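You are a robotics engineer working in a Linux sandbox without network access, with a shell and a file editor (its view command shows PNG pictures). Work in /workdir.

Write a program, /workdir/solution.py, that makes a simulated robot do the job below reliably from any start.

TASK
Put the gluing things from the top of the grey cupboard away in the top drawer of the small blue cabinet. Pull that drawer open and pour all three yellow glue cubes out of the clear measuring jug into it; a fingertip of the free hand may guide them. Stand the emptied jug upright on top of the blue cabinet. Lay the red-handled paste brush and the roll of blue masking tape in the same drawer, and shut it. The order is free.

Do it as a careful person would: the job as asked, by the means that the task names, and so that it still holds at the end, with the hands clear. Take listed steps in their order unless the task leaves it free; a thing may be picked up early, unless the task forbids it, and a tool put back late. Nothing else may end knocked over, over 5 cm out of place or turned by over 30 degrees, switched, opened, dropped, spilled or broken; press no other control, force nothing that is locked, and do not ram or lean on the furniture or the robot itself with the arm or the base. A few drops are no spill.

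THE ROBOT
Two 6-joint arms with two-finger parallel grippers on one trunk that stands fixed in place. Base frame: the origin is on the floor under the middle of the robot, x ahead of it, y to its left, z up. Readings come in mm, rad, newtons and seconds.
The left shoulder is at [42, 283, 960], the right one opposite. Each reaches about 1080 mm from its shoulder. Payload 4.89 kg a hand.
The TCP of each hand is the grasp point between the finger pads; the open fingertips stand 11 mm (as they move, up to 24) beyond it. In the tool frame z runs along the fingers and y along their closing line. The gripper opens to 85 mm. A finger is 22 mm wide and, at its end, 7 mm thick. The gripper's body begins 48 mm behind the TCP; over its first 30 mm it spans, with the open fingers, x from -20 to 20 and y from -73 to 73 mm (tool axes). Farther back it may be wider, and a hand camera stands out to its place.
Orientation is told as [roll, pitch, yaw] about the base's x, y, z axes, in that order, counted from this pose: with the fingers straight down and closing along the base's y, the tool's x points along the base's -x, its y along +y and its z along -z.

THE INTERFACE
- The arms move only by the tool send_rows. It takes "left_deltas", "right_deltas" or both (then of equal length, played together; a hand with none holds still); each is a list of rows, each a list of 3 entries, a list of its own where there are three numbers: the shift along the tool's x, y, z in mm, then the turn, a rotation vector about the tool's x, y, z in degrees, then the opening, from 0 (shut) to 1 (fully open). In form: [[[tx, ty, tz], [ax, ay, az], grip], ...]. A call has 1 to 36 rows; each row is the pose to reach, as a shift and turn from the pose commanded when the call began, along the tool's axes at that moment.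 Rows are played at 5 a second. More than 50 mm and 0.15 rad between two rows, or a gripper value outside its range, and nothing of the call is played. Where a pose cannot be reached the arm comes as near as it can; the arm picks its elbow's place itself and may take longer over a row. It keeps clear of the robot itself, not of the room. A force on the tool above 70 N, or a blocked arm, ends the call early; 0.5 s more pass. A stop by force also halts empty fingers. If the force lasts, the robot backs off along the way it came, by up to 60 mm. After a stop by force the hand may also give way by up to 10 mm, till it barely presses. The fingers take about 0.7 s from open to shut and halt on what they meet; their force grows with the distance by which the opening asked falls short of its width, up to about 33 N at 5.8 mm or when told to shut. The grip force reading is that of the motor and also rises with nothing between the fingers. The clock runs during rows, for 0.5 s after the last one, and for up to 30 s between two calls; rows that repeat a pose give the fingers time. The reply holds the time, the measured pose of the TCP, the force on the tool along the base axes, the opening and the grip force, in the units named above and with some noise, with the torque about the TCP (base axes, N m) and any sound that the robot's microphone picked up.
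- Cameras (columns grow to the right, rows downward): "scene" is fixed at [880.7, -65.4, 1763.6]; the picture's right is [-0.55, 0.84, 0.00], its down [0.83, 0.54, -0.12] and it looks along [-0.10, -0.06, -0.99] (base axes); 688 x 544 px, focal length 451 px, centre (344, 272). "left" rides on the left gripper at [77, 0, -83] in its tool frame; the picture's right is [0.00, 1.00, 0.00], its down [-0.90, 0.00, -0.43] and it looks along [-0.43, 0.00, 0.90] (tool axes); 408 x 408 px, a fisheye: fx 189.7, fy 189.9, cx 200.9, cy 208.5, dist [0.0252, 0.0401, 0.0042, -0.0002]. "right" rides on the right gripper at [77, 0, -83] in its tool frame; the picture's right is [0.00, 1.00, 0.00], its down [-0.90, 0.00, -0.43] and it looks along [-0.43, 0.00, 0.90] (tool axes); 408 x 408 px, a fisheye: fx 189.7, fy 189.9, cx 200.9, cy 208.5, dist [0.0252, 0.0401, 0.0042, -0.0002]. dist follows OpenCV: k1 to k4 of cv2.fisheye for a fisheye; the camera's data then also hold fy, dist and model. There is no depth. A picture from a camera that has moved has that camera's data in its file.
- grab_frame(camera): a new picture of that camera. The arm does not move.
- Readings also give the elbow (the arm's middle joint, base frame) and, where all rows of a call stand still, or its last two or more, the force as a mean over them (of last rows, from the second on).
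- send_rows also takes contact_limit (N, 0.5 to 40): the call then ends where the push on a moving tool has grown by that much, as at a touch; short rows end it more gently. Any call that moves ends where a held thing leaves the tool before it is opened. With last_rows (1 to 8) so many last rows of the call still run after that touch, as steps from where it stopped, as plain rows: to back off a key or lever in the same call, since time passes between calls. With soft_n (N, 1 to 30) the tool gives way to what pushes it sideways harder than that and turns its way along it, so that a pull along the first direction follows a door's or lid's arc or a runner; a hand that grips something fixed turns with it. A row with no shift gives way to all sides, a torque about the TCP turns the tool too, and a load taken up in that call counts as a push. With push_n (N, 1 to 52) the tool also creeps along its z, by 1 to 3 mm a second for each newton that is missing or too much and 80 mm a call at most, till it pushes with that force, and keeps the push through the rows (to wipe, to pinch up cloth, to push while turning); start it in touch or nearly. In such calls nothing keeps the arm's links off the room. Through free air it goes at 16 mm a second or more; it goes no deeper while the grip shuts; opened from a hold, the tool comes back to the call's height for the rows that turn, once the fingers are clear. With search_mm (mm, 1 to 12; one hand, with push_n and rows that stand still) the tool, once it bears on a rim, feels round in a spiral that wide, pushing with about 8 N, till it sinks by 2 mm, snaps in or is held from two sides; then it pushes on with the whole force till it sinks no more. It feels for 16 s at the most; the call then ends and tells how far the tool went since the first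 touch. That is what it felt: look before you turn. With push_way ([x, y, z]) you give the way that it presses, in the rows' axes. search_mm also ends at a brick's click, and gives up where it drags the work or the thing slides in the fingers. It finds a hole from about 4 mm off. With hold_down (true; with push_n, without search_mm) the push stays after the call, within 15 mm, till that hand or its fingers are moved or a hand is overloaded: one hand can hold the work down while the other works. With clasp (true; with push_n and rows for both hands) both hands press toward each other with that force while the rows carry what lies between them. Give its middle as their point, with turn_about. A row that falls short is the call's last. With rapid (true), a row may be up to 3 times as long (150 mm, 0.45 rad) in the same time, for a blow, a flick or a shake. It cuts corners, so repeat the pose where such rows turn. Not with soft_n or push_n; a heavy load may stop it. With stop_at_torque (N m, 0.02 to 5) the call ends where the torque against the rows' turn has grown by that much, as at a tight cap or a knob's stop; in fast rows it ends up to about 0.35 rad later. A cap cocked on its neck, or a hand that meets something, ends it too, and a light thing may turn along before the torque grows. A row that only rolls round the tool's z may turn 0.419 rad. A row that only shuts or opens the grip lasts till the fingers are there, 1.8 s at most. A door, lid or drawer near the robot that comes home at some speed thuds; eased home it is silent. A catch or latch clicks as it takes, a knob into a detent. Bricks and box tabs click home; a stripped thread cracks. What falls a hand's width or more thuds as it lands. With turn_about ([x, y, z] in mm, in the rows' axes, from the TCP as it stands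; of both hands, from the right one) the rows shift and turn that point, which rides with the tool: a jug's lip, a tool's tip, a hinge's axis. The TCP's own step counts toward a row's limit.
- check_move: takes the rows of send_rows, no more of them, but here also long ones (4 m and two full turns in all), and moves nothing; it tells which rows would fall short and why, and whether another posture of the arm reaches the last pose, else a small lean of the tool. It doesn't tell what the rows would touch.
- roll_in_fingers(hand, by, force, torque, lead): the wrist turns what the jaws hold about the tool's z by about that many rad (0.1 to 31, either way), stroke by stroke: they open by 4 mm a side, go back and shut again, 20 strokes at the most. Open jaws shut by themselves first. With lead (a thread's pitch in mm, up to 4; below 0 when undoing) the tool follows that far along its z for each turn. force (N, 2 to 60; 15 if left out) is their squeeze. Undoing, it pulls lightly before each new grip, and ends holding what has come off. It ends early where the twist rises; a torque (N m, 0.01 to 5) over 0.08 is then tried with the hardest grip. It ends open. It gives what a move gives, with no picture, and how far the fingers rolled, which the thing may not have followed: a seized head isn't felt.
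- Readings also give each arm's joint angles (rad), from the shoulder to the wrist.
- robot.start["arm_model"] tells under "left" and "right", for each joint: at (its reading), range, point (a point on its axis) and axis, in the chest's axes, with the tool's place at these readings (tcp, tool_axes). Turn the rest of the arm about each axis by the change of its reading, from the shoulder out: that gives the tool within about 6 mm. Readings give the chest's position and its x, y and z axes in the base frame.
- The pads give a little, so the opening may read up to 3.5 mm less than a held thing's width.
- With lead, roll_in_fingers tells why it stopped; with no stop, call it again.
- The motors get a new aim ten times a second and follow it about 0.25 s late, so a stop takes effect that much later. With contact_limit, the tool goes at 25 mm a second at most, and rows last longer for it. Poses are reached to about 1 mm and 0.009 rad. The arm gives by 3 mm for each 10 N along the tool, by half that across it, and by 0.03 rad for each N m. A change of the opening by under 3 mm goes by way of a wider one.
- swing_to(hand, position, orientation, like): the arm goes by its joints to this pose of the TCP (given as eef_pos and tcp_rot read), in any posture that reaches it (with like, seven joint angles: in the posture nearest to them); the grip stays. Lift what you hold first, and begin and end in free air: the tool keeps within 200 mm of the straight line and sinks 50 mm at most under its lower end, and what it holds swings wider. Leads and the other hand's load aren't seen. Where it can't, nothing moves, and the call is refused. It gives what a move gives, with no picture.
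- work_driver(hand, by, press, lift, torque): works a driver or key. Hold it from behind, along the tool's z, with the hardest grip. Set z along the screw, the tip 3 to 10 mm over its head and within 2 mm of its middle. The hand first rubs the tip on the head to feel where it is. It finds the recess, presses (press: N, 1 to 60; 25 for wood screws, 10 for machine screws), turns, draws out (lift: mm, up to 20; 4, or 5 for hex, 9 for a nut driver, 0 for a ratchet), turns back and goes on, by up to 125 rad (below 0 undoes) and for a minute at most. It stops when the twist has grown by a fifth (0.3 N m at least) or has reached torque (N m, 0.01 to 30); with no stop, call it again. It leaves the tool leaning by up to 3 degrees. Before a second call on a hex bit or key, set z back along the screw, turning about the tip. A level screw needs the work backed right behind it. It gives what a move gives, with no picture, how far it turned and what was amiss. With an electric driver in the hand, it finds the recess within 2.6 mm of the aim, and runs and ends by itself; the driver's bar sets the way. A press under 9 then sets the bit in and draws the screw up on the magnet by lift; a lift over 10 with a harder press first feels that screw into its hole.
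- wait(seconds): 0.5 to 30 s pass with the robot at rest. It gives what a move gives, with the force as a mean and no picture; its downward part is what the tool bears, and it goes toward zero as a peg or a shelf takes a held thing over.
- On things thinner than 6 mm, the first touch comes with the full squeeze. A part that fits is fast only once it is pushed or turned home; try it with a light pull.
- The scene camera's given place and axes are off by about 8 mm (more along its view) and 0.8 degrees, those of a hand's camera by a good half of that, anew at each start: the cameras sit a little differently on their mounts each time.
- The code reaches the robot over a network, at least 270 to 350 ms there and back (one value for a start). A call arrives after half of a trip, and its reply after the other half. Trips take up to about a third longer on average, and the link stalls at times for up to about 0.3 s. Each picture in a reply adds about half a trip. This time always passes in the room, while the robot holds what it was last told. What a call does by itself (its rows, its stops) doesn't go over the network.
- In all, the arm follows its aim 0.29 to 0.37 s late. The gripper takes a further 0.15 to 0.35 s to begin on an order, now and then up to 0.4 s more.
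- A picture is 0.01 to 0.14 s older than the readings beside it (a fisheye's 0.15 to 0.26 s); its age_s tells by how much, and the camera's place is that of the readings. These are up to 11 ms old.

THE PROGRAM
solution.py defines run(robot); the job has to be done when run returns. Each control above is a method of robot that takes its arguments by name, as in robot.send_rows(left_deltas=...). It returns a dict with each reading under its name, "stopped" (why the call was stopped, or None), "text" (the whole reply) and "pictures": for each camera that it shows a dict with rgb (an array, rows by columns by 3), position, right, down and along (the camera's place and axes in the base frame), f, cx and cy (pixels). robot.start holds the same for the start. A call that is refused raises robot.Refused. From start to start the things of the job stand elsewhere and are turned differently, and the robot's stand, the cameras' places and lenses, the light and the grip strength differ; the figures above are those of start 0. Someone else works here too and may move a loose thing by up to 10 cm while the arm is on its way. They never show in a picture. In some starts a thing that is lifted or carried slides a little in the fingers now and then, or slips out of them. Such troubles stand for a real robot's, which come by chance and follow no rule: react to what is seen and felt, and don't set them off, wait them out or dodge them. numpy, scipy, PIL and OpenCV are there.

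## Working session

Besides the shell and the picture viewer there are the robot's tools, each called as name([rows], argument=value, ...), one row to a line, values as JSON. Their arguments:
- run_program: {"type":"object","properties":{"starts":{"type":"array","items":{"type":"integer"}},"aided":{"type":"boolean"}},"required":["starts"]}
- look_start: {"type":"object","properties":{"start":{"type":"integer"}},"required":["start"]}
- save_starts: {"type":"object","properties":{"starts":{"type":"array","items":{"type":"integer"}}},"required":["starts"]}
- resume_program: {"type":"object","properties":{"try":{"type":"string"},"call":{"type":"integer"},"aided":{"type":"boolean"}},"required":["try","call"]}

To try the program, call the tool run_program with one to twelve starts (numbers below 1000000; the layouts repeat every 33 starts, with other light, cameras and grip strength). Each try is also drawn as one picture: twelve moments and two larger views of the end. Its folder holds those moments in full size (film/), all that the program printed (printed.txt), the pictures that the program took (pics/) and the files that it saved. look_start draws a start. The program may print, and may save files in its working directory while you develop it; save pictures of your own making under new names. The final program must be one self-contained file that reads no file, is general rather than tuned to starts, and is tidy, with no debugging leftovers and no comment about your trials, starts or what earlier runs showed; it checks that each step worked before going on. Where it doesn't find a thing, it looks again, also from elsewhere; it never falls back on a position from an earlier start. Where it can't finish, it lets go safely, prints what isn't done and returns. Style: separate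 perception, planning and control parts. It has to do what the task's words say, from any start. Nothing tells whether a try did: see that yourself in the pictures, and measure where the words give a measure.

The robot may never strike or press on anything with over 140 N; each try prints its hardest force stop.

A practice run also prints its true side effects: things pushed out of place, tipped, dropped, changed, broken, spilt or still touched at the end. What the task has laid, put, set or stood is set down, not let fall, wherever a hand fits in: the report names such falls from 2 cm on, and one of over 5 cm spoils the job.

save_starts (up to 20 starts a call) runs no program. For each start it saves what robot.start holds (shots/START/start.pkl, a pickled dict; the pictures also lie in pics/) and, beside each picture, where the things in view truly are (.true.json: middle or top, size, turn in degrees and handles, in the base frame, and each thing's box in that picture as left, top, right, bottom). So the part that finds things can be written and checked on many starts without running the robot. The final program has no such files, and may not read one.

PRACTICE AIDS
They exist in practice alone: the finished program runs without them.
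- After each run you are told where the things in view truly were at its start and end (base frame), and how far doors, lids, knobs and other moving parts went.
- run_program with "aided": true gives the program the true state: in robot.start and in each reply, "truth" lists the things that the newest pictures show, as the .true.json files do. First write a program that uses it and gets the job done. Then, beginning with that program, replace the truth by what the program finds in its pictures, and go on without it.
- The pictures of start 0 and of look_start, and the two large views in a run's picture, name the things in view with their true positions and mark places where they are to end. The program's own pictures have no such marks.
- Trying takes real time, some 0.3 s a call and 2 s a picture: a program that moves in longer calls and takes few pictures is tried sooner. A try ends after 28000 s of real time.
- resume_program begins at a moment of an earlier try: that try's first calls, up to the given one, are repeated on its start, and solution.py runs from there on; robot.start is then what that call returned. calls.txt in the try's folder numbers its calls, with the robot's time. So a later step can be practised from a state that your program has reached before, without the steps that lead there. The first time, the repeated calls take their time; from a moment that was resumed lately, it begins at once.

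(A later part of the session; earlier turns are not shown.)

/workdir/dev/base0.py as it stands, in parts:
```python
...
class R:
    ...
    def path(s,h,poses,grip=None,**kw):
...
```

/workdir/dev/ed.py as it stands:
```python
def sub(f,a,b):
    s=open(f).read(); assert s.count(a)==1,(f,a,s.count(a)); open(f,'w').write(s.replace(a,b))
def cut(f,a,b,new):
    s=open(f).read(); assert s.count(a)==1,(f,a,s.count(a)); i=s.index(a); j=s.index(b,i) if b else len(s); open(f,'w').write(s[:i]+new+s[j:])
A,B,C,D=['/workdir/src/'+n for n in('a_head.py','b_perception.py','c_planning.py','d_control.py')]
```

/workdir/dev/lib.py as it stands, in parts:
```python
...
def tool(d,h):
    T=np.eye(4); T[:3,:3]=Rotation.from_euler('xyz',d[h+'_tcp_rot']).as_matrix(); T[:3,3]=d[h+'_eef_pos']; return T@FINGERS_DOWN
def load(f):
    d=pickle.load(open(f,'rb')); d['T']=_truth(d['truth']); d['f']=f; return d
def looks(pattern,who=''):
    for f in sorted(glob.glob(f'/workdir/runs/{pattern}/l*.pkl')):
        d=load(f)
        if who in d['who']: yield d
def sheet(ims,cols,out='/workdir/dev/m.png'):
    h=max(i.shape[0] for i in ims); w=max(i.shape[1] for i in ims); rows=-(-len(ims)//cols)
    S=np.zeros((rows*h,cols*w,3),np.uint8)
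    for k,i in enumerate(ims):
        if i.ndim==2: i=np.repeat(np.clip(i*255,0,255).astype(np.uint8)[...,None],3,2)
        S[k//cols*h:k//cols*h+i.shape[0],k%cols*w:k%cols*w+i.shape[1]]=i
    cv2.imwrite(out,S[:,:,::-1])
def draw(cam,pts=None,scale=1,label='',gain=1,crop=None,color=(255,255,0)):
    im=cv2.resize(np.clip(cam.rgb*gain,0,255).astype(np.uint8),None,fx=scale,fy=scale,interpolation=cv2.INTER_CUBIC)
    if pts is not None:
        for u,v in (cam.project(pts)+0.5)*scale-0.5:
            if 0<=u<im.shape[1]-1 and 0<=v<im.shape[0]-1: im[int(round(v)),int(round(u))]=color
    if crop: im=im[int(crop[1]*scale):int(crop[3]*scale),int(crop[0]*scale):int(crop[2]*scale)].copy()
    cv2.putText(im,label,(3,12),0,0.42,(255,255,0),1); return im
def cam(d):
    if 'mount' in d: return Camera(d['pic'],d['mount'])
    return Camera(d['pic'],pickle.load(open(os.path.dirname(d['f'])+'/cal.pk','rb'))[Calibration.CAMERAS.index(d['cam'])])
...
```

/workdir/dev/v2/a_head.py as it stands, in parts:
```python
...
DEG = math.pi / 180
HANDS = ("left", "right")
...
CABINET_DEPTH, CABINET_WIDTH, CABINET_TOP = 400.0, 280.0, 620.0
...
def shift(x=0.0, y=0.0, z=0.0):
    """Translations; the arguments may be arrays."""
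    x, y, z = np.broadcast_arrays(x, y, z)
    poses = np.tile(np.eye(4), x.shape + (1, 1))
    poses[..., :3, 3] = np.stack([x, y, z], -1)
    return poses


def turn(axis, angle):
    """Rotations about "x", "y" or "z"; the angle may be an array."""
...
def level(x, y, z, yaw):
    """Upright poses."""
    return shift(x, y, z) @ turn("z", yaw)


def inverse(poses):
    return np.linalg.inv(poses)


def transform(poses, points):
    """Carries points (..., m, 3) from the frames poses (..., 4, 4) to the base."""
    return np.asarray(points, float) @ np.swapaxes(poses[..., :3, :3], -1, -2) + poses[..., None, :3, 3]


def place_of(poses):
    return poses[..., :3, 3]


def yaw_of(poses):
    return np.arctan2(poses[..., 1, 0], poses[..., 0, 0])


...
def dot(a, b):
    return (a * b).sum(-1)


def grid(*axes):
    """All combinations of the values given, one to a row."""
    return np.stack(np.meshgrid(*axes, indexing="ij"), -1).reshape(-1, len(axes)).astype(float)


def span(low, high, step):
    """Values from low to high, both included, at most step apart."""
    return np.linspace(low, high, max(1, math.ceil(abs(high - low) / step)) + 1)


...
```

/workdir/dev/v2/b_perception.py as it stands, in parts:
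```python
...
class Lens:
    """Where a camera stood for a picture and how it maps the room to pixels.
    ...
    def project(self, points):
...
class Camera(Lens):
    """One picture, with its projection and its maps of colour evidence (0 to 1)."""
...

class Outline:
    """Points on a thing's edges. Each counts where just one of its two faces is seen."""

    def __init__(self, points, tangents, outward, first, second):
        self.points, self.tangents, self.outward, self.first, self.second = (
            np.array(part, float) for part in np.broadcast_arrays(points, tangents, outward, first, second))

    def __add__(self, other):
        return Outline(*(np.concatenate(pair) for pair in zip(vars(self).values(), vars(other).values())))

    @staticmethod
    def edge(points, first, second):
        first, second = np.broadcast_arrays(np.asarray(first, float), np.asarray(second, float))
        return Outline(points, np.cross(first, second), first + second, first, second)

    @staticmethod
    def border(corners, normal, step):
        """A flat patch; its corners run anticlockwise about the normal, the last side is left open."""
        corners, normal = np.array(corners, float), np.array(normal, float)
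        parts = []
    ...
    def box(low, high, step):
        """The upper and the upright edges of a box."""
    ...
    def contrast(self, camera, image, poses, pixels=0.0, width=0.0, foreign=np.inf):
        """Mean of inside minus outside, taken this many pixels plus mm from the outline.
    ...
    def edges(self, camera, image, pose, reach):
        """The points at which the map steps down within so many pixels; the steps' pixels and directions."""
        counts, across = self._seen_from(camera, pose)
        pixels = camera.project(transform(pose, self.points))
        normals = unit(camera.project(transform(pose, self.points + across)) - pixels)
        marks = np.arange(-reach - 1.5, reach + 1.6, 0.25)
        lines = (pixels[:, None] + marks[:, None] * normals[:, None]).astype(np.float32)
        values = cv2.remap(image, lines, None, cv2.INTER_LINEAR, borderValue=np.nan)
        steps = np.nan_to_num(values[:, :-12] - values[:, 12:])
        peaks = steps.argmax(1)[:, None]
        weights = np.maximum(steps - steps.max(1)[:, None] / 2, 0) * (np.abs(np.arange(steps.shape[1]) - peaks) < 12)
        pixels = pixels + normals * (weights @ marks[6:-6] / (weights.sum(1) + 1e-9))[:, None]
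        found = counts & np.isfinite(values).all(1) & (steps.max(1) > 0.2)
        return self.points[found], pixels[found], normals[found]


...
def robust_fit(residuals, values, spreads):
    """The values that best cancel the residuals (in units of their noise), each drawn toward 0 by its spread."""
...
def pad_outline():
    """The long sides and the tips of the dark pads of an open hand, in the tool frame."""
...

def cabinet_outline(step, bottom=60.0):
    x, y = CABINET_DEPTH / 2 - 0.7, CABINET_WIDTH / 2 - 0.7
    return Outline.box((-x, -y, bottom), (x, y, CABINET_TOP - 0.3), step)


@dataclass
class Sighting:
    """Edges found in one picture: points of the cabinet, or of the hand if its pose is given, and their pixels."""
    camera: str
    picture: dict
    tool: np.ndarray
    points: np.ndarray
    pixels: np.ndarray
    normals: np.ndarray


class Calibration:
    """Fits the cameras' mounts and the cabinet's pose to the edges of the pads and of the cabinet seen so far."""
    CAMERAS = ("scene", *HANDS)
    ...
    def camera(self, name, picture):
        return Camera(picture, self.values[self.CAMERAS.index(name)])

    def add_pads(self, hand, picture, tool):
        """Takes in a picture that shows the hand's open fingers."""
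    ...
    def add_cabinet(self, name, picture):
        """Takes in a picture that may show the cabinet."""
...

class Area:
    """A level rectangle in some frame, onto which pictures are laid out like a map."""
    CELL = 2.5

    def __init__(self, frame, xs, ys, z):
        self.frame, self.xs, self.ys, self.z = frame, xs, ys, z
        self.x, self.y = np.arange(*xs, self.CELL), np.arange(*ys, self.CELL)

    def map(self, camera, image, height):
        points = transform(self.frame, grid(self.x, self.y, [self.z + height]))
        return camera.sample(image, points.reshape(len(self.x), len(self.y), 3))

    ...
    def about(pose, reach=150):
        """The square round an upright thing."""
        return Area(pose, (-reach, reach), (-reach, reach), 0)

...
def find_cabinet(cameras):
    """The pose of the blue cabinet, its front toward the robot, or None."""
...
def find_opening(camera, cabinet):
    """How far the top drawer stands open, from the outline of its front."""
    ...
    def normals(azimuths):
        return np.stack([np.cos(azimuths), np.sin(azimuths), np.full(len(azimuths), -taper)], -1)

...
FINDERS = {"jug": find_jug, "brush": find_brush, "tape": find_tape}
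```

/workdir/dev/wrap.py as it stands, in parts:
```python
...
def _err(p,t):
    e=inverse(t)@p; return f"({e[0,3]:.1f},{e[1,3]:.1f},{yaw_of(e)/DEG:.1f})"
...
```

```bash
cd /workdir; cat > dev/t_cal2.py <<'E'
exec(open('/workdir/dev/lib.py').read().split("if __name__")[0])
def pic(base):
    d=json.load(open(base+'.json')); d['rgb']=cv2.imread(base+'.png')[:,:,::-1].copy(); return d
def truecab(i):
    for c in ('scene','left','right'):
        for t in json.load(open(f'/workdir/shots/{i}/pics/000_{c}.true.json'))['things']:
            if t['name']=='drawer cabinet top': return level(*t['top'][:2],0,(t['yaw']+90)*DEG)
def calib(P,d):
    cal=Calibration()
    for h in HANDS: cal.add_pads(h,P[h],tool(d,h))
    cal.first_guess=find_cabinet([cal.camera(n,P[n]) for n in cal.CAMERAS])
    return cal
if __name__=='__main__':
  for i in map(int,sys.argv[1:]):
    d=pickle.load(open(f'shots/{i}/start.pkl','rb')); cab=truecab(i); R=f'runs/014_start{i}/pics/'
    P={n:pic(R+f) for n,f in zip(Calibration.CAMERAS,('001_scene','002_left','003_right'))}
    cal=calib(P,d); print(i,'true',place_of(cab),yaw_of(cab)/DEG,'first',_err(cal.first_guess,cab),'pads',len(cal.sightings),cal.values[1:3,:3].round(1).tolist())
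    for n in P: cal.add_cabinet(n,P[n]); print('  ',n,_err(cal.cabinet,cab),len(cal.sightings),len(cal.sightings[-1].points))
    ims=[draw(cal.camera(n,P[n]),transform(cal.cabinet,cabinet_outline(6,300).points),scale=1 if n=='scene' else 1.3,label=n) for n in P]
    for f in sorted(glob.glob(R+'*.png'))[6:9]:
        n=f[:-4].split('_')[-1]; p=pic(f[:-4]); cal.add_cabinet(n,p); print('  ',f[-14:],_err(cal.cabinet,cab),len(cal.sightings),len(cal.sightings[-1].points),'opening',find_opening(cal.camera(n,p),cal.cabinet))
        ims.append(draw(cal.camera(n,p),transform(cal.cabinet,cabinet_outline(6,300).points),scale=1.3,label=f[-14:]))
    print(cal.values)
    sheet(ims,3,f'dev/m{i}.png')
E
python3 dev/t_cal2.py 335 355 362
```

```text
335 true [795. 120.   0.] 0.0 first (7.2,0.4,1.5) pads 2 [[1.8, -0.7, -0.9], [5.1, -0.4, -1.9]]
   scene (36.0,-60.9,1.3) 3 90
   left (65.4,-84.4,1.1) 4 12
   right (65.4,-84.4,1.1) 4 12
   s/007_left.png (65.4,-84.4,1.1) 4 12 opening 71.0
   s/021_left.png (65.4,-84.4,1.1) 4 12 opening 71.0
   s/034_left.png (65.4,-84.4,1.1) 4 12 opening 71.0
[[  8.81  -9.92 -22.7    0.05   0.05  -0.  ]
 [  1.49  -0.63  -0.6    0.01   0.01   0.  ]
 [  5.07  -0.36  -1.86  -0.     0.     0.  ]
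 [ 55.87 -86.36  -0.19   0.     0.    -0.01]]
355 true [ 824. -513.    0.] -45.0 first (0.3,2.3,0.6) pads 2 [[3.1, 1.2, -4.1], [1.0, -0.8, -5.0]]
   scene (6.5,-82.9,-0.3) 3 92
   left (6.5,-82.9,-0.3) 3 92
   right (-14.5,-80.5,-0.1) 4 21
   /010_right.png (-4.3,-56.1,-0.4) 5 31 opening 0.0
   /024_right.png (-4.7,-54.4,-0.5) 6 31 opening 0.0
   /037_right.png (-4.3,-49.6,-0.5) 7 33 opening 2.0
[[ 26.01  13.76 -11.94   0.04  -0.05   0.01]
 [  3.09   1.15  -4.07   0.     0.01   0.  ]
 [  2.49  -0.9   -5.03  -0.    -0.     0.  ]
 [ -5.16 -51.89  -2.     0.01   0.    -0.02]]
362 true [945. 220.   0.] 0.0 first (-14.5,6.3,-0.6) pads 2 [[0.1, 2.8, -4.5], [-1.6, 3.4, -9.2]]
   scene (-1.0,-1.8,-0.1) 3 76
   left (-2.4,-2.8,-0.2) 4 33
   right (-1.6,-2.5,-0.3) 5 24
   s/007_left.png (-0.5,1.4,0.1) 6 78 opening 1.0
   s/024_left.png (-0.4,1.4,0.1) 7 77 opening 301.0
   /038_right.png (-0.4,1.3,0.1) 8 29 opening 294.0
[[-0.44 -1.35 -2.33  0.01  0.01 -0.01]
 [-0.69  2.4  -4.34 -0.    0.01 -0.  ]
 [-1.59  3.03 -9.11 -0.01 -0.01 -0.01]
 [14.16 -4.81  0.43 -0.    0.    0.01]]
```

View /workdir/dev/m335.png

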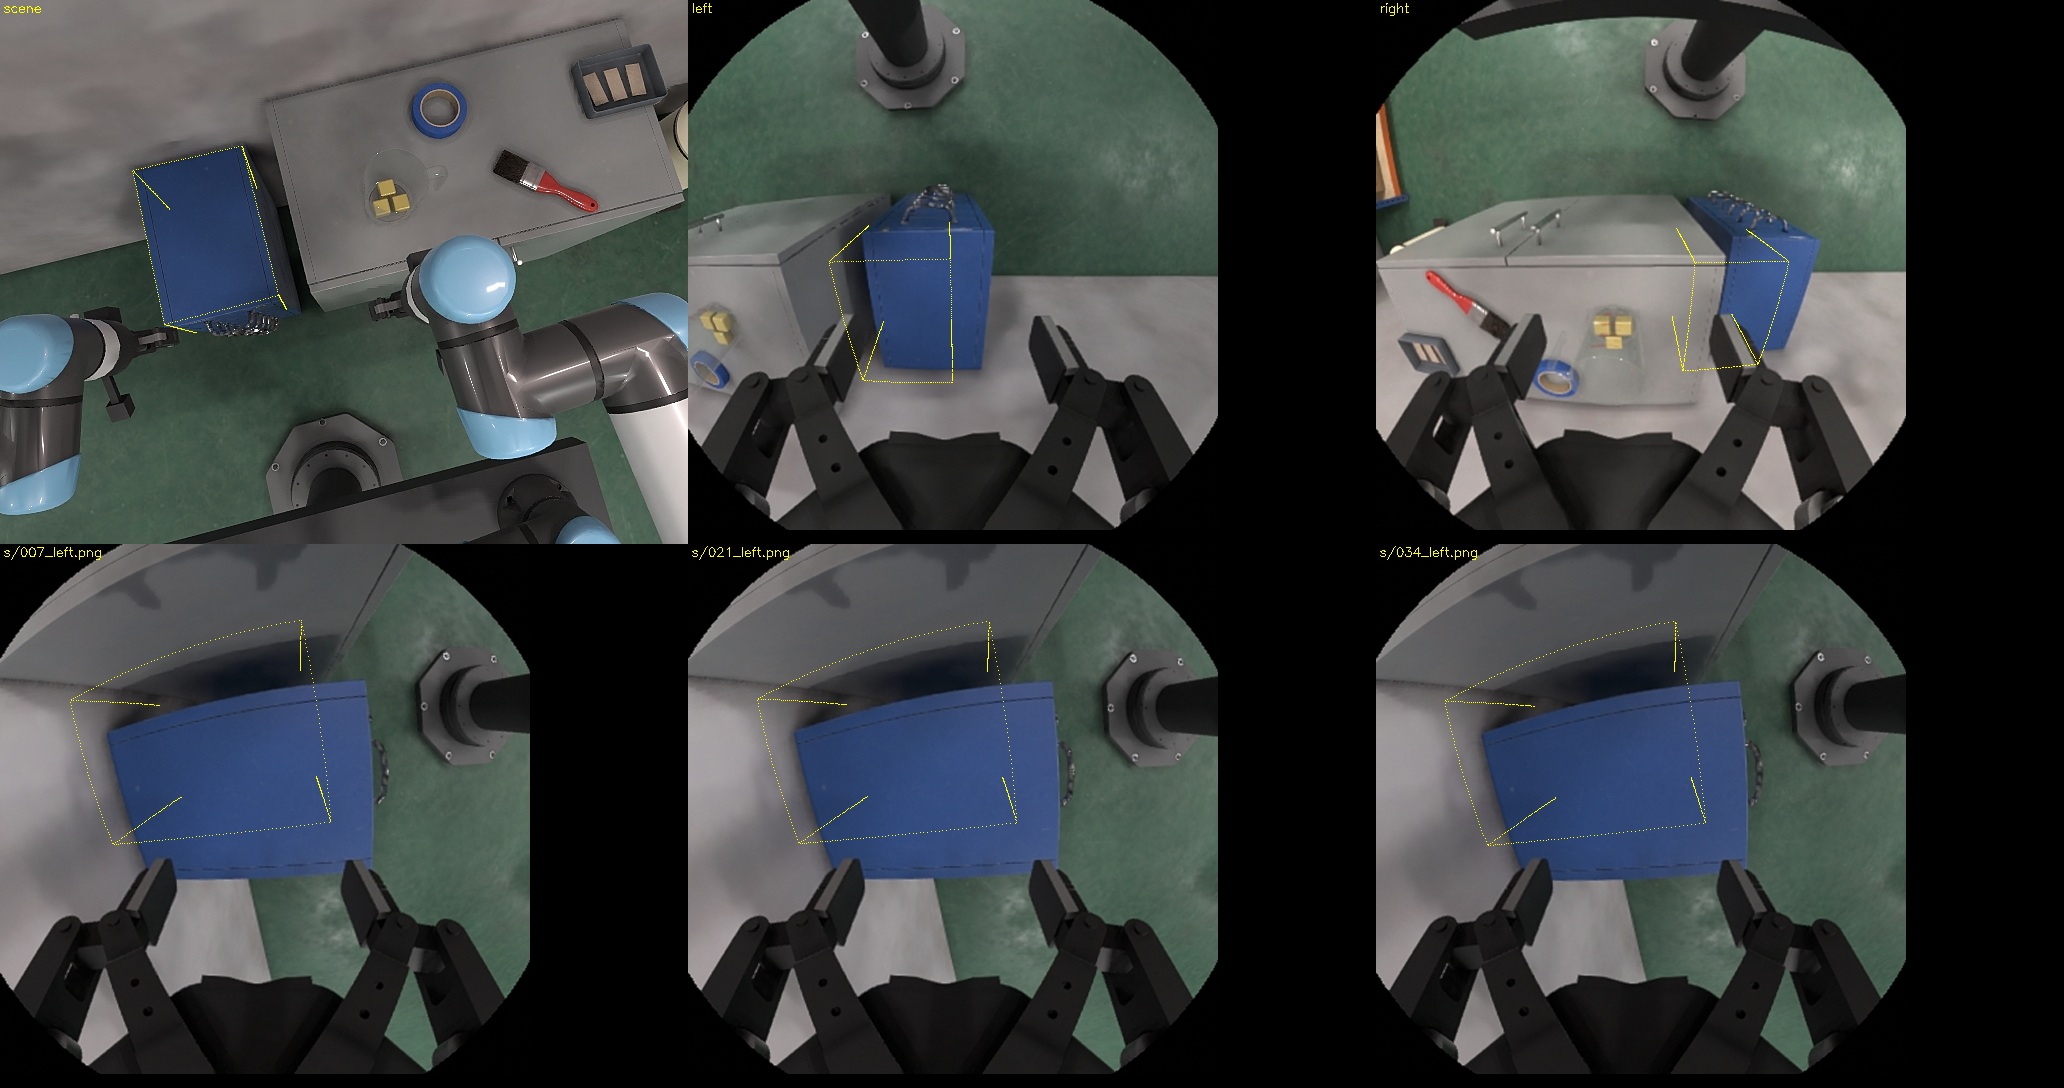

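View /workdir/dev/m355.png

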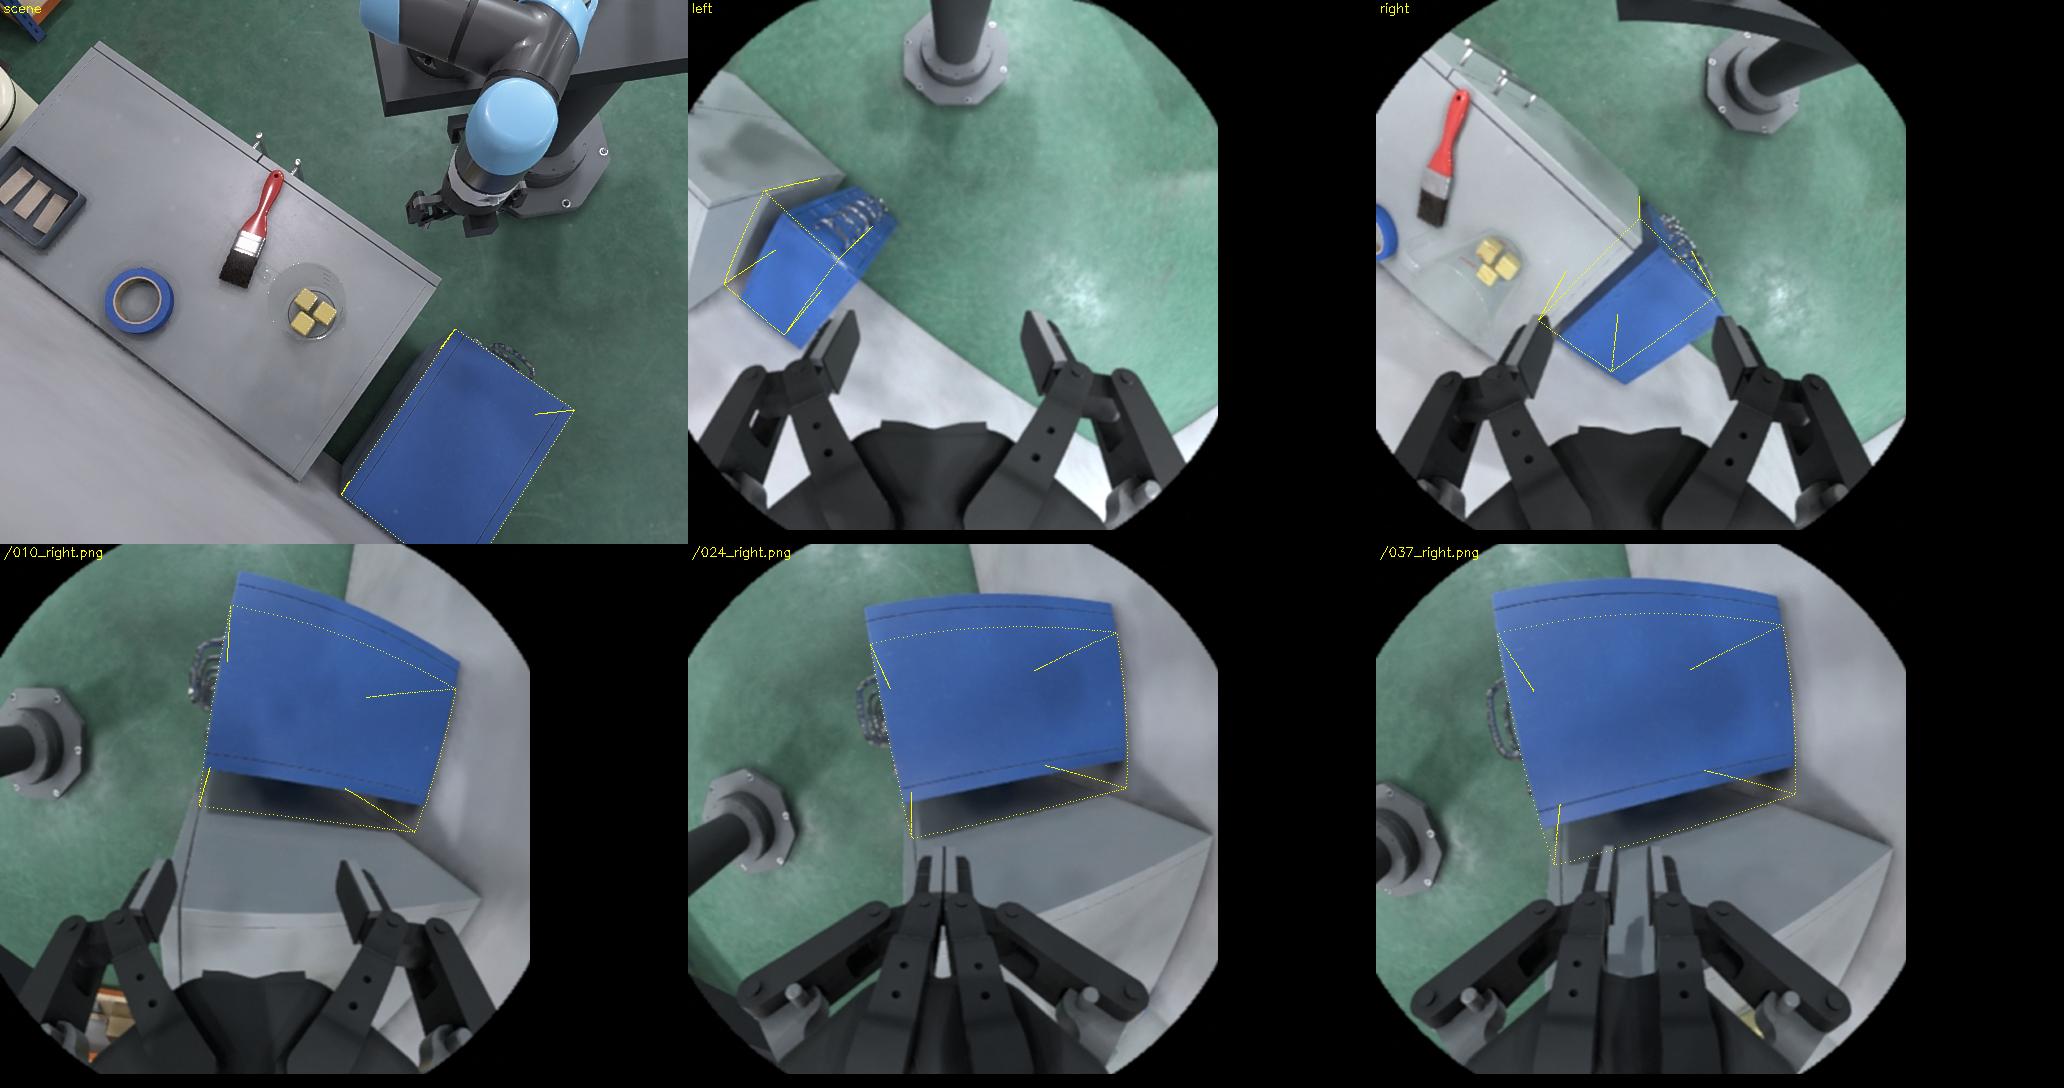

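```bash
cd /workdir; for r in runs/*; do n=$(ls $r/l*.pkl 2>/dev/null | wc -l); echo -n "$(basename $r):$n "; done; echo; cat runs/013_start9/log.txt | grep -E "look|cab |found|fit" | cut -c1-150 | head -70; du -sh runs
```

```text
003_start0:0 004_start0:0 005_start0:0 006_start0:0 007_start9:0 008_start0:25 009_start0:12 010_start1:22 010_start15:27 010_start2:19 010_start3:18 010_start4:24 010_start9:25 011_start1:36 011_start15:43 011_start24:43 011_start3:36 012_start13:42 012_start16:39 012_start20:36 012_start24:106 012_start25:36 012_start26:36 012_start28:44 012_start30:36 012_start31:55 012_start5:36 012_start6:36 012_start8:36 013_start0:27 013_start10:23 013_start11:23 013_start12:23 013_start14:35 013_start17:23 013_start2:26 013_start21:23 013_start27:23 013_start4:26 013_start7:23 013_start9:32 014_start335:0 014_start345:0 014_start348:0 014_start349:0 014_start352:0 014_start353:0 014_start354:0 014_start355:0 014_start356:0 014_start359:0 014_start361:0 014_start362:0 
1 look scene calibrate<__init__<_j jug[553, -678, 800]45/0 brush[428, -1033, 800]-28/0 tape[471, -873, 800]63/0 0.0
2 look left calibrate<__init__<_j jug[553, -678, 800]45/0 brush[428, -1033, 800]-28/0 tape[471, -873, 800]63/0 0.0
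3 look right calibrate<__init__<_j jug[553, -678, 800]45/0 brush[428, -1033, 800]-28/0 tape[471, -873, 800]63/0 0.0
     cab [812.0, -524.0] (-0.4,-16.4,0.2)
     cab [823.0, -512.0] (-1.3,-0.4,0.2)
     cab [824.0, -511.0] (-1.7,1.2,0.4)
7 look right _survey_front<open_drawer<attempt jug[553, -678, 800]45/0 brush[428, -1033, 800]-28/0 tape[471, -873, 800]63/0 0.0
     cab [824.0, -510.0] (-1.5,2.1,0.1)
19 look right survey_drawer<open_drawer<attempt jug[553, -678, 800]45/0 brush[428, -1033, 800]-28/0 tape[471, -873, 800]63/0 302.3
     cab [824.0, -511.0] (-1.1,1.6,-0.0)
24 look right survey_cupboard<locate<empty_jug jug[553, -678, 800]45/0 brush[428, -1033, 800]-28/0 tape[471, -873, 800]63/0 302.3
     cab [824.0, -511.0] (-1.1,1.3,-0.0)
     found jug [553, -679, 800] -45 err (-0.8,-0.7,-90.0)
     found tape [471, -872, 800] -45 err (0.9,0.4,-108.0)
     found brush [425, -1033, 800] -28 err (-2.6,-1.7,-0.2)
27 look right _inspect_jug<_deliver<empty_jug jug[553, -678, 800]45/0 brush[428, -1033, 800]-28/0 tape[471, -873, 800]63/0 302.3
     cab [824.0, -512.0] (-0.9,0.9,-0.1)
     fit jug [551, -678, 800] 45 err (-1.0,1.5,0.1)
30 look right _track<_take<_deliver jug[553, -678, 800]45/0 brush[428, -1033, 800]-28/0 tape[471, -873, 800]63/0 302.3
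     fit jug [553, -680, 800] 46 err (-1.0,-1.6,0.7)
32 look right _track<_take<_deliver jug[553, -678, 800]45/0 brush[428, -1033, 800]-28/0 tape[471, -873, 800]63/0 302.3
     fit jug [552, -679, 800] 46 err (-1.4,-0.1,1.0)
34 look right _track<_take<_deliver jug[553, -678, 800]45/0 brush[428, -1033, 800]-28/0 tape[471, -873, 800]63/0 302.3
     fit jug [553, -678, 800] 44 err (-0.4,0.2,-0.8)
44 look right survey_cupboard<locate<_deliver jug[579, -757, 800]-150/0 brush[428, -1033, 800]-28/0 tape[471, -873, 800]63/0 302.3
     cab [824.0, -512.0] (-1.0,1.0,-0.1)
     found jug [577, -753, 800] -45 err (-0.5,-4.6,104.9)
     found tape [471, -872, 800] -45 err (0.5,0.2,-108.1)
     found brush [425, -1034, 800] -28 err (-2.1,-2.0,-0.3)
47 look right _inspect_jug<_deliver<empty_jug jug[579, -757, 800]-150/0 brush[428, -1033, 800]-28/0 tape[471, -873, 800]63/0 302.3
     cab [824.0, -512.0] (-1.0,0.9,-0.1)
     fit jug [579, -756, 800] -149 err (-0.5,-0.4,0.9)
53 look right _track<_take<_deliver jug[579, -757, 800]-150/0 brush[428, -1033, 800]-28/0 tape[471, -873, 800]63/0 302.3
     fit jug [583, -757, 800] -152 err (-3.4,2.6,-2.1)
55 look right _track<_take<_deliver jug[579, -757, 800]-150/0 brush[428, -1033, 800]-28/0 tape[471, -873, 800]63/0 302.3
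     fit jug [582, -759, 800] -151 err (-1.7,3.1,-0.6)
57 look right _track<_take<_deliver jug[579, -757, 800]-150/0 brush[428, -1033, 800]-28/0 tape[471, -873, 800]63/0 302.3
     fit jug [580, -756, 800] -151 err (-1.7,-0.4,-0.6)
72 look right survey_cabinet<locate<_deliver jug[825, -512, 620]-117/0 brush[428, -1033, 800]-28/0 tape[471, -873, 800]63/0 302.1
     cab [824.0, -512.0] (-0.5,0.6,-0.0)
     found jug [827, -515, 620] -45 err (1.8,2.7,72.0)
74 look right survey_drawer<count_cubes<attempt jug[825, -512, 620]-117/0 brush[428, -1033, 800]-28/0 tape[471, -873, 800]63/0 302.1
     cab [824.0, -512.0] (-0.3,0.7,-0.0)
77 look right survey_cupboard<locate<lay_in_drawer jug[825, -512, 620]-117/0 brush[428, -1033, 800]-28/0 tape[471, -873, 800]63/0 302.1
     cab [824.0, -512.0] (-0.3,0.7,-0.0)
     found tape [471, -872, 800] -45 err (0.6,0.1,-108.0)
     found brush [426, -1033, 800] -27 err (-1.6,-0.9,0.7)
80 look right _track<_take<_deliver jug[825, -512, 620]-117/0 brush[428, -1033, 800]-28/0 tape[471, -873, 800]63/0 302.1
     found brush [428, -1035, 800] -27 err (0.9,-1.4,0.5)
82 look right _track<_take<_deliver jug[825, -512, 620]-117/0 brush[428, -1033, 800]-28/0 tape[471, -873, 800]63/0 302.1
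     found brush [429, -1035, 800] -28 err (1.8,-1.2,0.4)
84 look right _track<_take<_deliver jug[825, -512, 620]-117/0 brush[380, -949, 800]-29/0 tape[471, -873, 800]63/0 302.1
     found brush [381, -951, 800] -33 err (1.7,-1.2,-3.6)
87 look right survey_cupboard<locate<lay_in_drawer jug[825, -512, 620]-117/0 brush[380, -949, 800]-29/0 tape[471, -873, 800]63/0 302.1
     cab [824.0, -512.0] (-0.3,0.6,-0.0)
     found tape [471, -873, 800] -45 err (0.4,-0.3,-108.0)
     found brush [380, -949, 800] -27 err (-0.2,0.3,1.7)
90 look right _track<_take<_deliver jug[825, -512, 620]-117/0 brush[380, -949, 800]-29/0 tape[471, -873, 800]63/0 302.1
     found brush [381, -945, 800] -29 err (-0.9,3.7,0.2)
92 look right _track<_take<_deliver jug[825, -512, 620]-117/0 brush[380, -949, 800]-29/0 tape[471, -873, 800]63/0 302.1
     found brush [381, -946, 800] -29 err (-0.8,3.6,-0.0)
94 look right _track<_take<_deliver jug[825, -512, 620]-117/0 brush[380, -949, 800]-29/0 tape[471, -873, 800]63/0 302.1
     found brush [379, -948, 800] -29 err (-1.7,0.7,0.2)
106 look right survey_drawer<locate<_deliver jug[825, -512, 620]-117/0 brush[604, -237, 515]-56/0 tape[471, -873, 800]63/0 302.1
     cab [824.0, -512.0] (-0.2,0.6,-0.0)
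     found brush [605, -236, 516] -56 err (0.2,1.4,0.2)
109 look right survey_cupboard<locate<lay_in_drawer jug[825, -512, 620]-117/0 brush[604, -237, 515]-56/0 tape[471, -873, 800]63/0 302.1
     cab [824.0, -512.0] (-0.1,0.6,-0.0)
     found tape [472, -873, 800] -45 err (0.4,-0.4,-108.0)
112 look right _track<_take<_deliver jug[825, -512, 620]-117/0 brush[604, -237, 515]-56/0 tape[471, -873, 800]63/0 302.1
1.2G	runs
```

save_starts(starts=[2000,2001,2002,2003,2004,2005,2006,2007,2008,2009,2010,2011,2012,2013,2014,2015,2016,2017,2018,2019])

```text
shots/2000: start.pkl, pics/000_scene.true.json, pics/000_right.true.json, pics/000_left.true.json
shots/2001: start.pkl, pics/000_scene.true.json, pics/000_right.true.json, pics/000_left.true.json
shots/2002: start.pkl, pics/000_scene.true.json, pics/000_right.true.json, pics/000_left.true.json
shots/2003: start.pkl, pics/000_scene.true.json, pics/000_right.true.json, pics/000_left.true.json
shots/2004: start.pkl, pics/000_scene.true.json, pics/000_right.true.json, pics/000_left.true.json
shots/2005: start.pkl, pics/000_scene.true.json, pics/000_right.true.json, pics/000_left.true.json
shots/2006: start.pkl, pics/000_scene.true.json, pics/000_right.true.json, pics/000_left.true.json
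shots/2007: start.pkl, pics/000_scene.true.json, pics/000_right.true.json, pics/000_left.true.json
shots/2008: start.pkl, pics/000_scene.true.json, pics/000_right.true.json, pics/000_left.true.json
shots/2009: start.pkl, pics/000_scene.true.json, pics/000_right.true.json, pics/000_left.true.json
shots/2010: start.pkl, pics/000_scene.true.json, pics/000_right.true.json, pics/000_left.true.json
shots/2011: start.pkl, pics/000_scene.true.json, pics/000_right.true.json, pics/000_left.true.json
shots/2012: start.pkl, pics/000_scene.true.json, pics/000_right.true.json, pics/000_left.true.json
shots/2013: start.pkl, pics/000_scene.true.json, pics/000_right.true.json, pics/000_left.true.json
shots/2014: start.pkl, pics/000_scene.true.json, pics/000_right.true.json, pics/000_left.true.json
shots/2015: start.pkl, pics/000_scene.true.json, pics/000_right.true.json, pics/000_left.true.json
shots/2016: start.pkl, pics/000_scene.true.json, pics/000_right.true.json, pics/000_left.true.json
shots/2017: start.pkl, pics/000_scene.true.json, pics/000_right.true.json, pics/000_left.true.json
shots/2018: start.pkl, pics/000_scene.true.json, pics/000_right.true.json, pics/000_left.true.json
shots/2019: start.pkl, pics/000_scene.true.json, pics/000_right.true.json, pics/000_left.true.json
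```

save_starts(starts=[2020,2021,2022,2023,2024,2025,2026,2027,2028,2029,2030,2031,2032,2033,2034,2035,2036,2037,2038,2039])

```text
shots/2020: start.pkl, pics/000_scene.true.json, pics/000_right.true.json, pics/000_left.true.json
shots/2021: start.pkl, pics/000_scene.true.json, pics/000_right.true.json, pics/000_left.true.json
shots/2022: start.pkl, pics/000_scene.true.json, pics/000_right.true.json, pics/000_left.true.json
shots/2023: start.pkl, pics/000_scene.true.json, pics/000_right.true.json, pics/000_left.true.json
shots/2024: start.pkl, pics/000_scene.true.json, pics/000_right.true.json, pics/000_left.true.json
shots/2025: start.pkl, pics/000_scene.true.json, pics/000_right.true.json, pics/000_left.true.json
shots/2026: start.pkl, pics/000_scene.true.json, pics/000_right.true.json, pics/000_left.true.json
shots/2027: start.pkl, pics/000_scene.true.json, pics/000_right.true.json, pics/000_left.true.json
shots/2028: start.pkl, pics/000_scene.true.json, pics/000_right.true.json, pics/000_left.true.json
shots/2029: start.pkl, pics/000_scene.true.json, pics/000_right.true.json, pics/000_left.true.json
shots/2030: start.pkl, pics/000_scene.true.json, pics/000_right.true.json, pics/000_left.true.json
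shots/2031: start.pkl, pics/000_scene.true.json, pics/000_right.true.json, pics/000_left.true.json
shots/2032: start.pkl, pics/000_scene.true.json, pics/000_right.true.json, pics/000_left.true.json
shots/2033: start.pkl, pics/000_scene.true.json, pics/000_right.true.json, pics/000_left.true.json
shots/2034: start.pkl, pics/000_scene.true.json, pics/000_right.true.json, pics/000_left.true.json
shots/2035: start.pkl, pics/000_scene.true.json, pics/000_right.true.json, pics/000_left.true.json
shots/2036: start.pkl, pics/000_scene.true.json, pics/000_right.true.json, pics/000_left.true.json
shots/2037: start.pkl, pics/000_scene.true.json, pics/000_right.true.json, pics/000_left.true.json
shots/2038: start.pkl, pics/000_scene.true.json, pics/000_right.true.json, pics/000_left.true.json
shots/2039: start.pkl, pics/000_scene.true.json, pics/000_right.true.json, pics/000_left.true.json
```

```bash
cd /workdir; cat dev/ed.py; cp -r src dev/v2src 2>/dev/null; python3 - <<'E'
exec(open('dev/ed.py').read())
sub(B,'''    @staticmethod
    def edge(points, first, second):''','''    def __getitem__(self, chosen):
        return Outline(*(part[chosen] for part in vars(self).values()))

    @staticmethod
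    def edge(points, first, second):''')
sub(B,'''        """The points at which the map steps down within so many pixels; the steps' pixels and directions."""''',
'''        """Of the points that are in sight: where the map steps down within so many pixels, and how many there are."""''')
sub(B,'''        found = counts & np.isfinite(values).all(1) & (steps.max(1) > 0.2)
        return self.points[found], pixels[found], normals[found]
''','''        in_sight = counts & np.isfinite(values).all(1)
        found = in_sight & (steps.max(1) > 0.2)
        return Edges(self.points[found], pixels[found], normals[found]), in_sight.sum()
''')
sub(B,'''class Outline:
''','''@dataclass
class Edges:
    """Points of a thing, the pixels at which their edges were found, and the directions across these."""
    points: np.ndarray
    pixels: np.ndarray
    normals: np.ndarray

    def misses(self, lens, pose):
        return dot(lens.project(transform(pose, self.points)) - self.pixels, self.normals)


class Outline:
''')
cut(B,'def cabinet_outline(step','class Area:','''def cabinet_outline(step):
    x, y = CABINET_DEPTH / 2 - 0.7, CABINET_WIDTH / 2 - 0.7
    return Outline.box((-x, -y, 60), (x, y, CABINET_TOP - 0.3), step)


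@dataclass
class Sighting:
    """Edges in one picture: of the cabinet, or of the hand if its pose is given."""
    hand: str
    picture: dict
    edges: Edges
    tool: np.ndarray = None


class Calibration:
    """Fits the hand cameras' mounts and the cabinet's pose to the edges of the pads and of the cabinet's top."""
    SPREADS = np.array([*[[3, 3, 6, 0.005, 0.005, 0.005]] * 2, [30, 30, 1, 0.002, 0.002, 0.1]])
    PIXEL_NOISE = 0.4

    def __init__(self):
        self.values = np.zeros(self.SPREADS.shape)
        self.first_guess = np.eye(4)
        self.sightings = []

    @property
    def cabinet(self):
        x, y, _, _, _, yaw = self.values[-1]
        return self.first_guess @ level(x, y, 0, yaw)

    def camera(self, hand, picture):
        return Camera(picture, self.values[HANDS.index(hand)])

    def guess_cabinet(self, pose):
        """Begins anew from this pose of the cabinet."""
        self.first_guess, self.values[-1] = pose, 0
        self.sightings = [seen for seen in self.sightings if seen.tool is not None]

    def add_pads(self, hand, picture, tool):
        """Takes in a picture that shows the hand's open fingers."""
        camera, pads = Camera(picture), pad_outline()
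        offsets = grid(span(-14, 14, 2), span(-14, 14, 2), span(-24, 24, 3))
        scores = pads.contrast(camera, camera.darkness, shift(*(-offsets @ camera.axes).T) @ tool, pixels=2)
        if scores.max() > 0.15:
            self.values[HANDS.index(hand), :3] = offsets[np.argmax(scores)]
            camera = self.camera(hand, picture)
            self.sightings.append(Sighting(hand, picture, pads.edges(camera, camera.darkness, tool, 3)[0], tool))
            self._fit(self.sightings)

    def add_cabinet(self, hand, picture):
        """Takes in a picture if it shows the cabinet's top about where it is thought to be; tells whether it does."""
        outline, before = cabinet_outline(15), self.values
        rim = outline[outline.tangents[:, 2] == 0]
        for reach in (7, 3):
            camera = self.camera(hand, picture)
            image = np.where(camera.clear > 0, camera.blueness, np.nan)
            edges, in_sight = rim.edges(camera, image, self.cabinet, reach)
            self._fit([*self.sightings, Sighting(hand, picture, edges)])
        matched = (np.abs(edges.misses(self.camera(hand, picture), self.cabinet)) < 1.5).sum()
        self.dbg=(matched,in_sight)
        if matched < max(12, 0.6 * in_sight):
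            self.values = before
            return False
        self.sightings.append(Sighting(hand, picture, edges))
        return True

    def _fit(self, sightings):
        def misses(values):
            *mounts, (x, y, z, roll, pitch, yaw) = values.reshape(self.SPREADS.shape)
            cabinet = (self.first_guess @ level(x, y, CABINET_TOP + z, yaw) @ turn("y", pitch) @ turn("x", roll)
                       @ shift(0, 0, -CABINET_TOP))
            return np.concatenate([seen.edges.misses(Lens(seen.picture, mounts[HANDS.index(seen.hand)]),
                                                     cabinet if seen.tool is None else seen.tool)
                                   for seen in sightings]) / self.PIXEL_NOISE

        self.values = robust_fit(misses, self.values.ravel(), self.SPREADS.ravel()).reshape(self.SPREADS.shape)


''')
E
cat > dev/t_cal3.py <<'E'
exec(open('/workdir/dev/lib.py').read().split("if __name__")[0])
def pic(base):
    d=json.load(open(base+'.json')); d['rgb']=cv2.imread(base+'.png')[:,:,::-1].copy(); return d
def truecab(i):
    for c in ('scene','left','right'):
        for t in json.load(open(f'/workdir/shots/{i}/pics/000_{c}.true.json'))['things']:
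            if t['name']=='drawer cabinet top': return level(*t['top'][:2],0,(t['yaw']+90)*DEG)
def rough(P,d):
    cal=Calibration()
    for h in HANDS: cal.add_pads(h,P[h],tool(d,h))
    return cal,find_cabinet([Camera(P['scene']),*(cal.camera(n,P[n]) for n in HANDS)])
def e3(p,t):
    e=inverse(t)@p; return np.array([e[0,3],e[1,3],yaw_of(e)/DEG])
if __name__=='__main__':
  if sys.argv[1]=='shots':
    for i in sorted(int(x) for x in os.listdir('shots')):
        d=pickle.load(open(f'shots/{i}/start.pkl','rb')); cab=truecab(i); cal,p=rough(d['pictures'],d)
        print(i,len(cal.sightings),_err(p,cab) if p is not None else None,'' if np.allclose(cab,truecab(i%33),atol=1) else 'DIFF',end=' | ',flush=True)
  elif sys.argv[1]=='un':
    for R in sorted(glob.glob(f'runs/{sys.argv[2]}')):
        i=int(R.split('start')[1]); d=pickle.load(open(f'shots/{i%33}/start.pkl','rb')); cab=truecab(i%33); F=sorted(glob.glob(R+'/pics/*.png'))
        P={n:pic(f[:-4]) for n,f in zip(('scene',*HANDS),F[3:6])}
        cal,p=rough(P,d); o=f'{i} rough{_err(p,cab)}'
        for k,f in enumerate(F[6:10]):
            n=f[:-4].split('_')[-1]; q=pic(f[:-4])
            if k==0: p=find_cabinet([cal.camera(n,q)]); cal.guess_cabinet(p); o+=f' close{_err(p,cab)}'
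            ok=cal.add_cabinet(n,q); o+=f' {n[0]}{"+" if ok else "-"}{cal.dbg[0]}/{cal.dbg[1]}{_err(cal.cabinet,cab)}'
        print(o,flush=True)
  else:
    E={}
    for R in sorted(glob.glob(f'runs/{sys.argv[1]}')):
        L=list(looks(os.path.basename(R)))
        if len(L)<8: continue
        cab=[d['T']['cab'] for d in L if 'cab' in d['T']][0]
        cal,p=rough({d['cam']:d['pic'] for d in L[:3]},L[1]['last']); o=f'{R[5:]} rough{_err(p,cab)}'; first=True; sh=[]; ce=[]
        for d in L[3:]:
            if 'hand' in d['who'] or 'check_hold' in d['who'] or 'carry' in d['who'] or d['who'].startswith('_ch'): continue
            if first: p=find_cabinet([cal.camera(d['cam'],d['pic'])]); cal.guess_cabinet(p); o+=f' close{_err(p,cab)}'
            if 'track' not in d['who']:
                ok=cal.add_cabinet(d['cam'],d['pic']); ce.append(e3(cal.cabinet,cab)); sh.append(f'{"+" if ok else "-"}{cal.dbg[0]}/{cal.dbg[1]}')
                if first: o+=f' first{_err(cal.cabinet,cab)}'; E.setdefault('first',[]).append((np.hypot(*ce[0][:2]),0))
            first=False
            if 'track' in d['who'] or 'survey_cupboard' in d['who']:
                for n in ('brush','tape'):
                    if n in d['T'] and d['T'][n][2,3]>790:
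                        es=[]
                        for c in (cal.camera(d['cam'],d['pic']),cam(d) if 'mount' in d else None):
                            q=FINDERS[n](c,Area.about(d['T'][n])) if c else None
                            es.append(np.hypot(*e3(q,d['T'][n])[:2]) if q is not None else np.nan)
                        if np.linalg.norm(c.position-place_of(d['T'][n]))<300 or 'survey' in d['who']: E.setdefault(n+d['who'][:6],[]).append(es)
        print(o,'worst',np.abs(ce).max(0).round(1),' '.join(sh[:12]),flush=True)
    for k,v in E.items(): print(k,len(v),'new/old mean',np.nanmean(v,0),'p90',np.nanpercentile(v,90,axis=0),'max',np.nanmax(v,0))
E
(python3 dev/t_cal3.py un '014*' > dev/o1.txt; python3 dev/t_cal3.py shots >> dev/o1.txt) & python3 dev/t_cal3.py '01[123]*'; wait; cat dev/o1.txt
```

```text
< truncated: earlier output is in /tmp/bash_jobs.1000/6d793fb0854e/stdout >
art1 rough(7.4,2.1,1.0) close(-0.8,-1.7,0.1) first(-1.1,1.9,0.1) worst [1.3 1.9 0.2] +75/75 +60/60 +53/65 +38/38 +92/92 +45/45 +53/65 +44/45 +54/65 +57/57 +73/73
011_start15 rough(2.4,-3.6,1.2) close(-1.1,-4.0,0.5) first(-0.2,-2.2,-0.1) worst [0.5 2.2 0.1] +89/89 +56/56 +25/32 +36/36 +91/92 +45/45 +25/32 +25/32 +56/56 +25/32 +46/46 +89/89
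011_start24 rough(-5.3,-8.1,-0.2) close(1.6,-5.3,0.4) first(-0.6,-2.7,-0.1) worst [1.1 2.7 0.1] +77/77 +46/46 +30/43 +35/36 +91/92 +42/45 +29/43 +39/45 +30/41 +30/42 +39/45 +91/91
011_start3 rough(-1.8,-2.1,1.9) close(2.0,-3.1,-0.8) first(1.8,0.2,-0.2) worst [1.8 0.9 0.2] +73/73 +63/63 +34/46 +30/32 +92/92 +39/45 +33/45 +39/45 +33/45 +39/46 +87/90
012_start13 rough(7.1,-2.4,0.9) close(2.1,-3.2,-0.1) first(2.0,0.6,-0.1) worst [2.  2.3 0.1] +91/91 +54/54 +53/65 +35/37 +92/92 +53/65 +44/45 +65/65 -7/27 +52/52 +92/92 +44/45
012_start16 rough(-4.2,-12.1,-0.7) close(-0.4,-3.0,1.6) first(-0.8,-2.3,-0.1) worst [0.8 2.3 0.1] +86/86 +56/56 -17/29 +37/37 +92/92 +45/45 -17/29 +44/45 -17/29 -17/29 +43/44 +90/90
012_start20 rough(6.8,-3.9,0.9) close(1.6,-3.6,0.1) first(0.2,0.5,-0.1) worst [1.  0.8 0.1] +78/78 +54/54 +32/44 +36/36 +92/92 +44/45 +30/43 +44/45 +31/44 +43/45 +90/90
012_start24 rough(-5.3,-8.1,-0.2) close(-1.8,-6.8,-0.4) first(-0.7,-2.7,-0.1) worst [1.2 2.7 0.2] +78/78 +56/56 +31/42 +35/36 +31/43 +35/36 +29/41 +38/38 +28/42 +38/38 +30/43 +37/37
012_start25 rough(-5.8,-6.0,-0.5) close(-1.1,-1.3,-0.2) first(-1.9,1.9,0.0) worst [1.9 1.9 0. ] +84/84 +55/55 +31/43 +30/32 +92/92 +54/54 +33/45 +53/53 +31/43 +45/45 +92/92
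012_start26 rough(2.6,-3.4,0.5) close(0.9,-4.6,0.3) first(-0.2,-0.9,0.1) worst [0.5 2.1 0.1] +78/78 +59/59 +13/17 +36/36 +91/92 +44/45 +13/17 +46/46 +13/17 +45/45 +89/89
012_start28 rough(4.1,0.9,0.2) close(0.2,-4.9,0.2) first(-2.0,-2.6,-0.1) worst [2.  2.6 0.2] +90/90 +54/54 -14/27 +29/33 -14/27 +41/41 +91/92 +43/45 -12/26 +45/45 -13/26 +46/46
012_start30 rough(2.9,-6.3,-0.6) close(0.5,-4.6,0.4) first(-0.9,-1.2,0.1) worst [1.1 1.2 0.1] +76/76 +46/46 +28/34 +28/33 +91/92 +46/46 +26/33 +45/45 +31/43 +45/45 +82/82
012_start31 rough(12.5,-6.4,-0.4) close(3.3,-3.7,-0.1) first(0.2,-0.4,-0.2) worst [1.2 1.1 0.2] +91/91 +57/57 +36/48 +32/34 +36/48 +32/34 +35/47 -0/12 +92/92 +53/53 +36/48 +36/48
012_start5 rough(2.0,3.1,0.7) close(1.0,-3.5,-0.3) first(0.0,-1.0,-0.3) worst [0.6 1.1 0.4] +77/77 +55/55 +32/44 +28/33 +92/92 +44/45 +32/44 +44/45 +33/45 +44/45 +89/89
012_start6 rough(-2.7,1.2,-0.0) close(0.4,-4.5,0.4) first(0.6,-1.5,-0.1) worst [1.2 2.1 0.2] +74/74 +58/58 +51/65 +28/30 +91/92 +45/45 +53/65 +55/55 +52/65 +44/45 +77/77
012_start8 rough(-5.7,0.3,0.2) close(-3.5,-8.2,0.4) first(-1.2,-3.1,0.1) worst [1.2 3.1 0.1] +82/82 +55/55 -17/29 +29/31 +89/92 +45/46 -15/29 +39/45 -17/29 +49/54 +86/89
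013_start0 rough(0.5,-0.9,0.7) close(-0.6,-7.6,-0.3) first(-1.8,-3.4,-0.2) worst [1.8 3.6 0.3] +82/82 +53/53 +18/30 +30/32 +91/92 +46/46 -17/29 +18/30 +44/44 +18/30 +57/57 +88/89
013_start10 rough(-9.5,7.8,-0.1) close(5.8,-4.2,-0.0) first(1.9,0.3,0.1) worst [2.  2.1 0.1] +72/72 +63/63 +53/65 +37/37 +92/92 +44/44 +53/65 +45/45 +53/65 +45/45 +89/89
013_start11 rough(-0.8,1.7,2.0) close(-0.4,1.0,1.3) first(-1.0,0.9,-0.2) worst [1.9 0.9 0.2] +69/69 +54/54 -14/27 +28/31 +92/92 +44/44 -16/28 +44/45 -15/27 +43/45 +87/90
013_start12 rough(-7.6,0.9,-0.2) close(-3.8,-4.9,-0.1) first(-1.4,-0.2,0.0) worst [1.7 0.5 0.1] +77/77 +52/52 -17/29 +30/34 +90/92 +45/45 +18/30 +44/45 -17/29 +57/57 +89/90
013_start14 rough(-0.9,-1.0,0.4) close(-2.6,-1.9,-2.4) first(-3.1,-0.6,-0.6) worst [3.1 1.4 0.6] +86/86 +53/53 -15/28 +37/39 +92/92 +45/45 -16/28 -17/29 -15/27 -15/27 +44/46 -16/28
013_start17 rough(12.7,2.6,1.4) close(0.2,-1.0,-0.6) first(-0.9,1.6,0.1) worst [1.7 1.6 0.2] +90/90 +59/59 -15/27 +36/36 +92/92 +46/46 -15/27 +44/45 -16/28 +44/45 +92/92
013_start2 rough(6.8,-1.8,1.9) close(1.1,-5.6,-0.2) first(-0.6,-0.7,-0.1) worst [1.3 0.7 0.1] +75/75 +56/56 -13/25 +30/34 +92/92 +45/45 -13/27 +44/45 -14/27 -15/27 +53/55 +88/88
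Still running in the background as job /tmp/bash_jobs.1000/6d793fb0854e (pid 6990).
```

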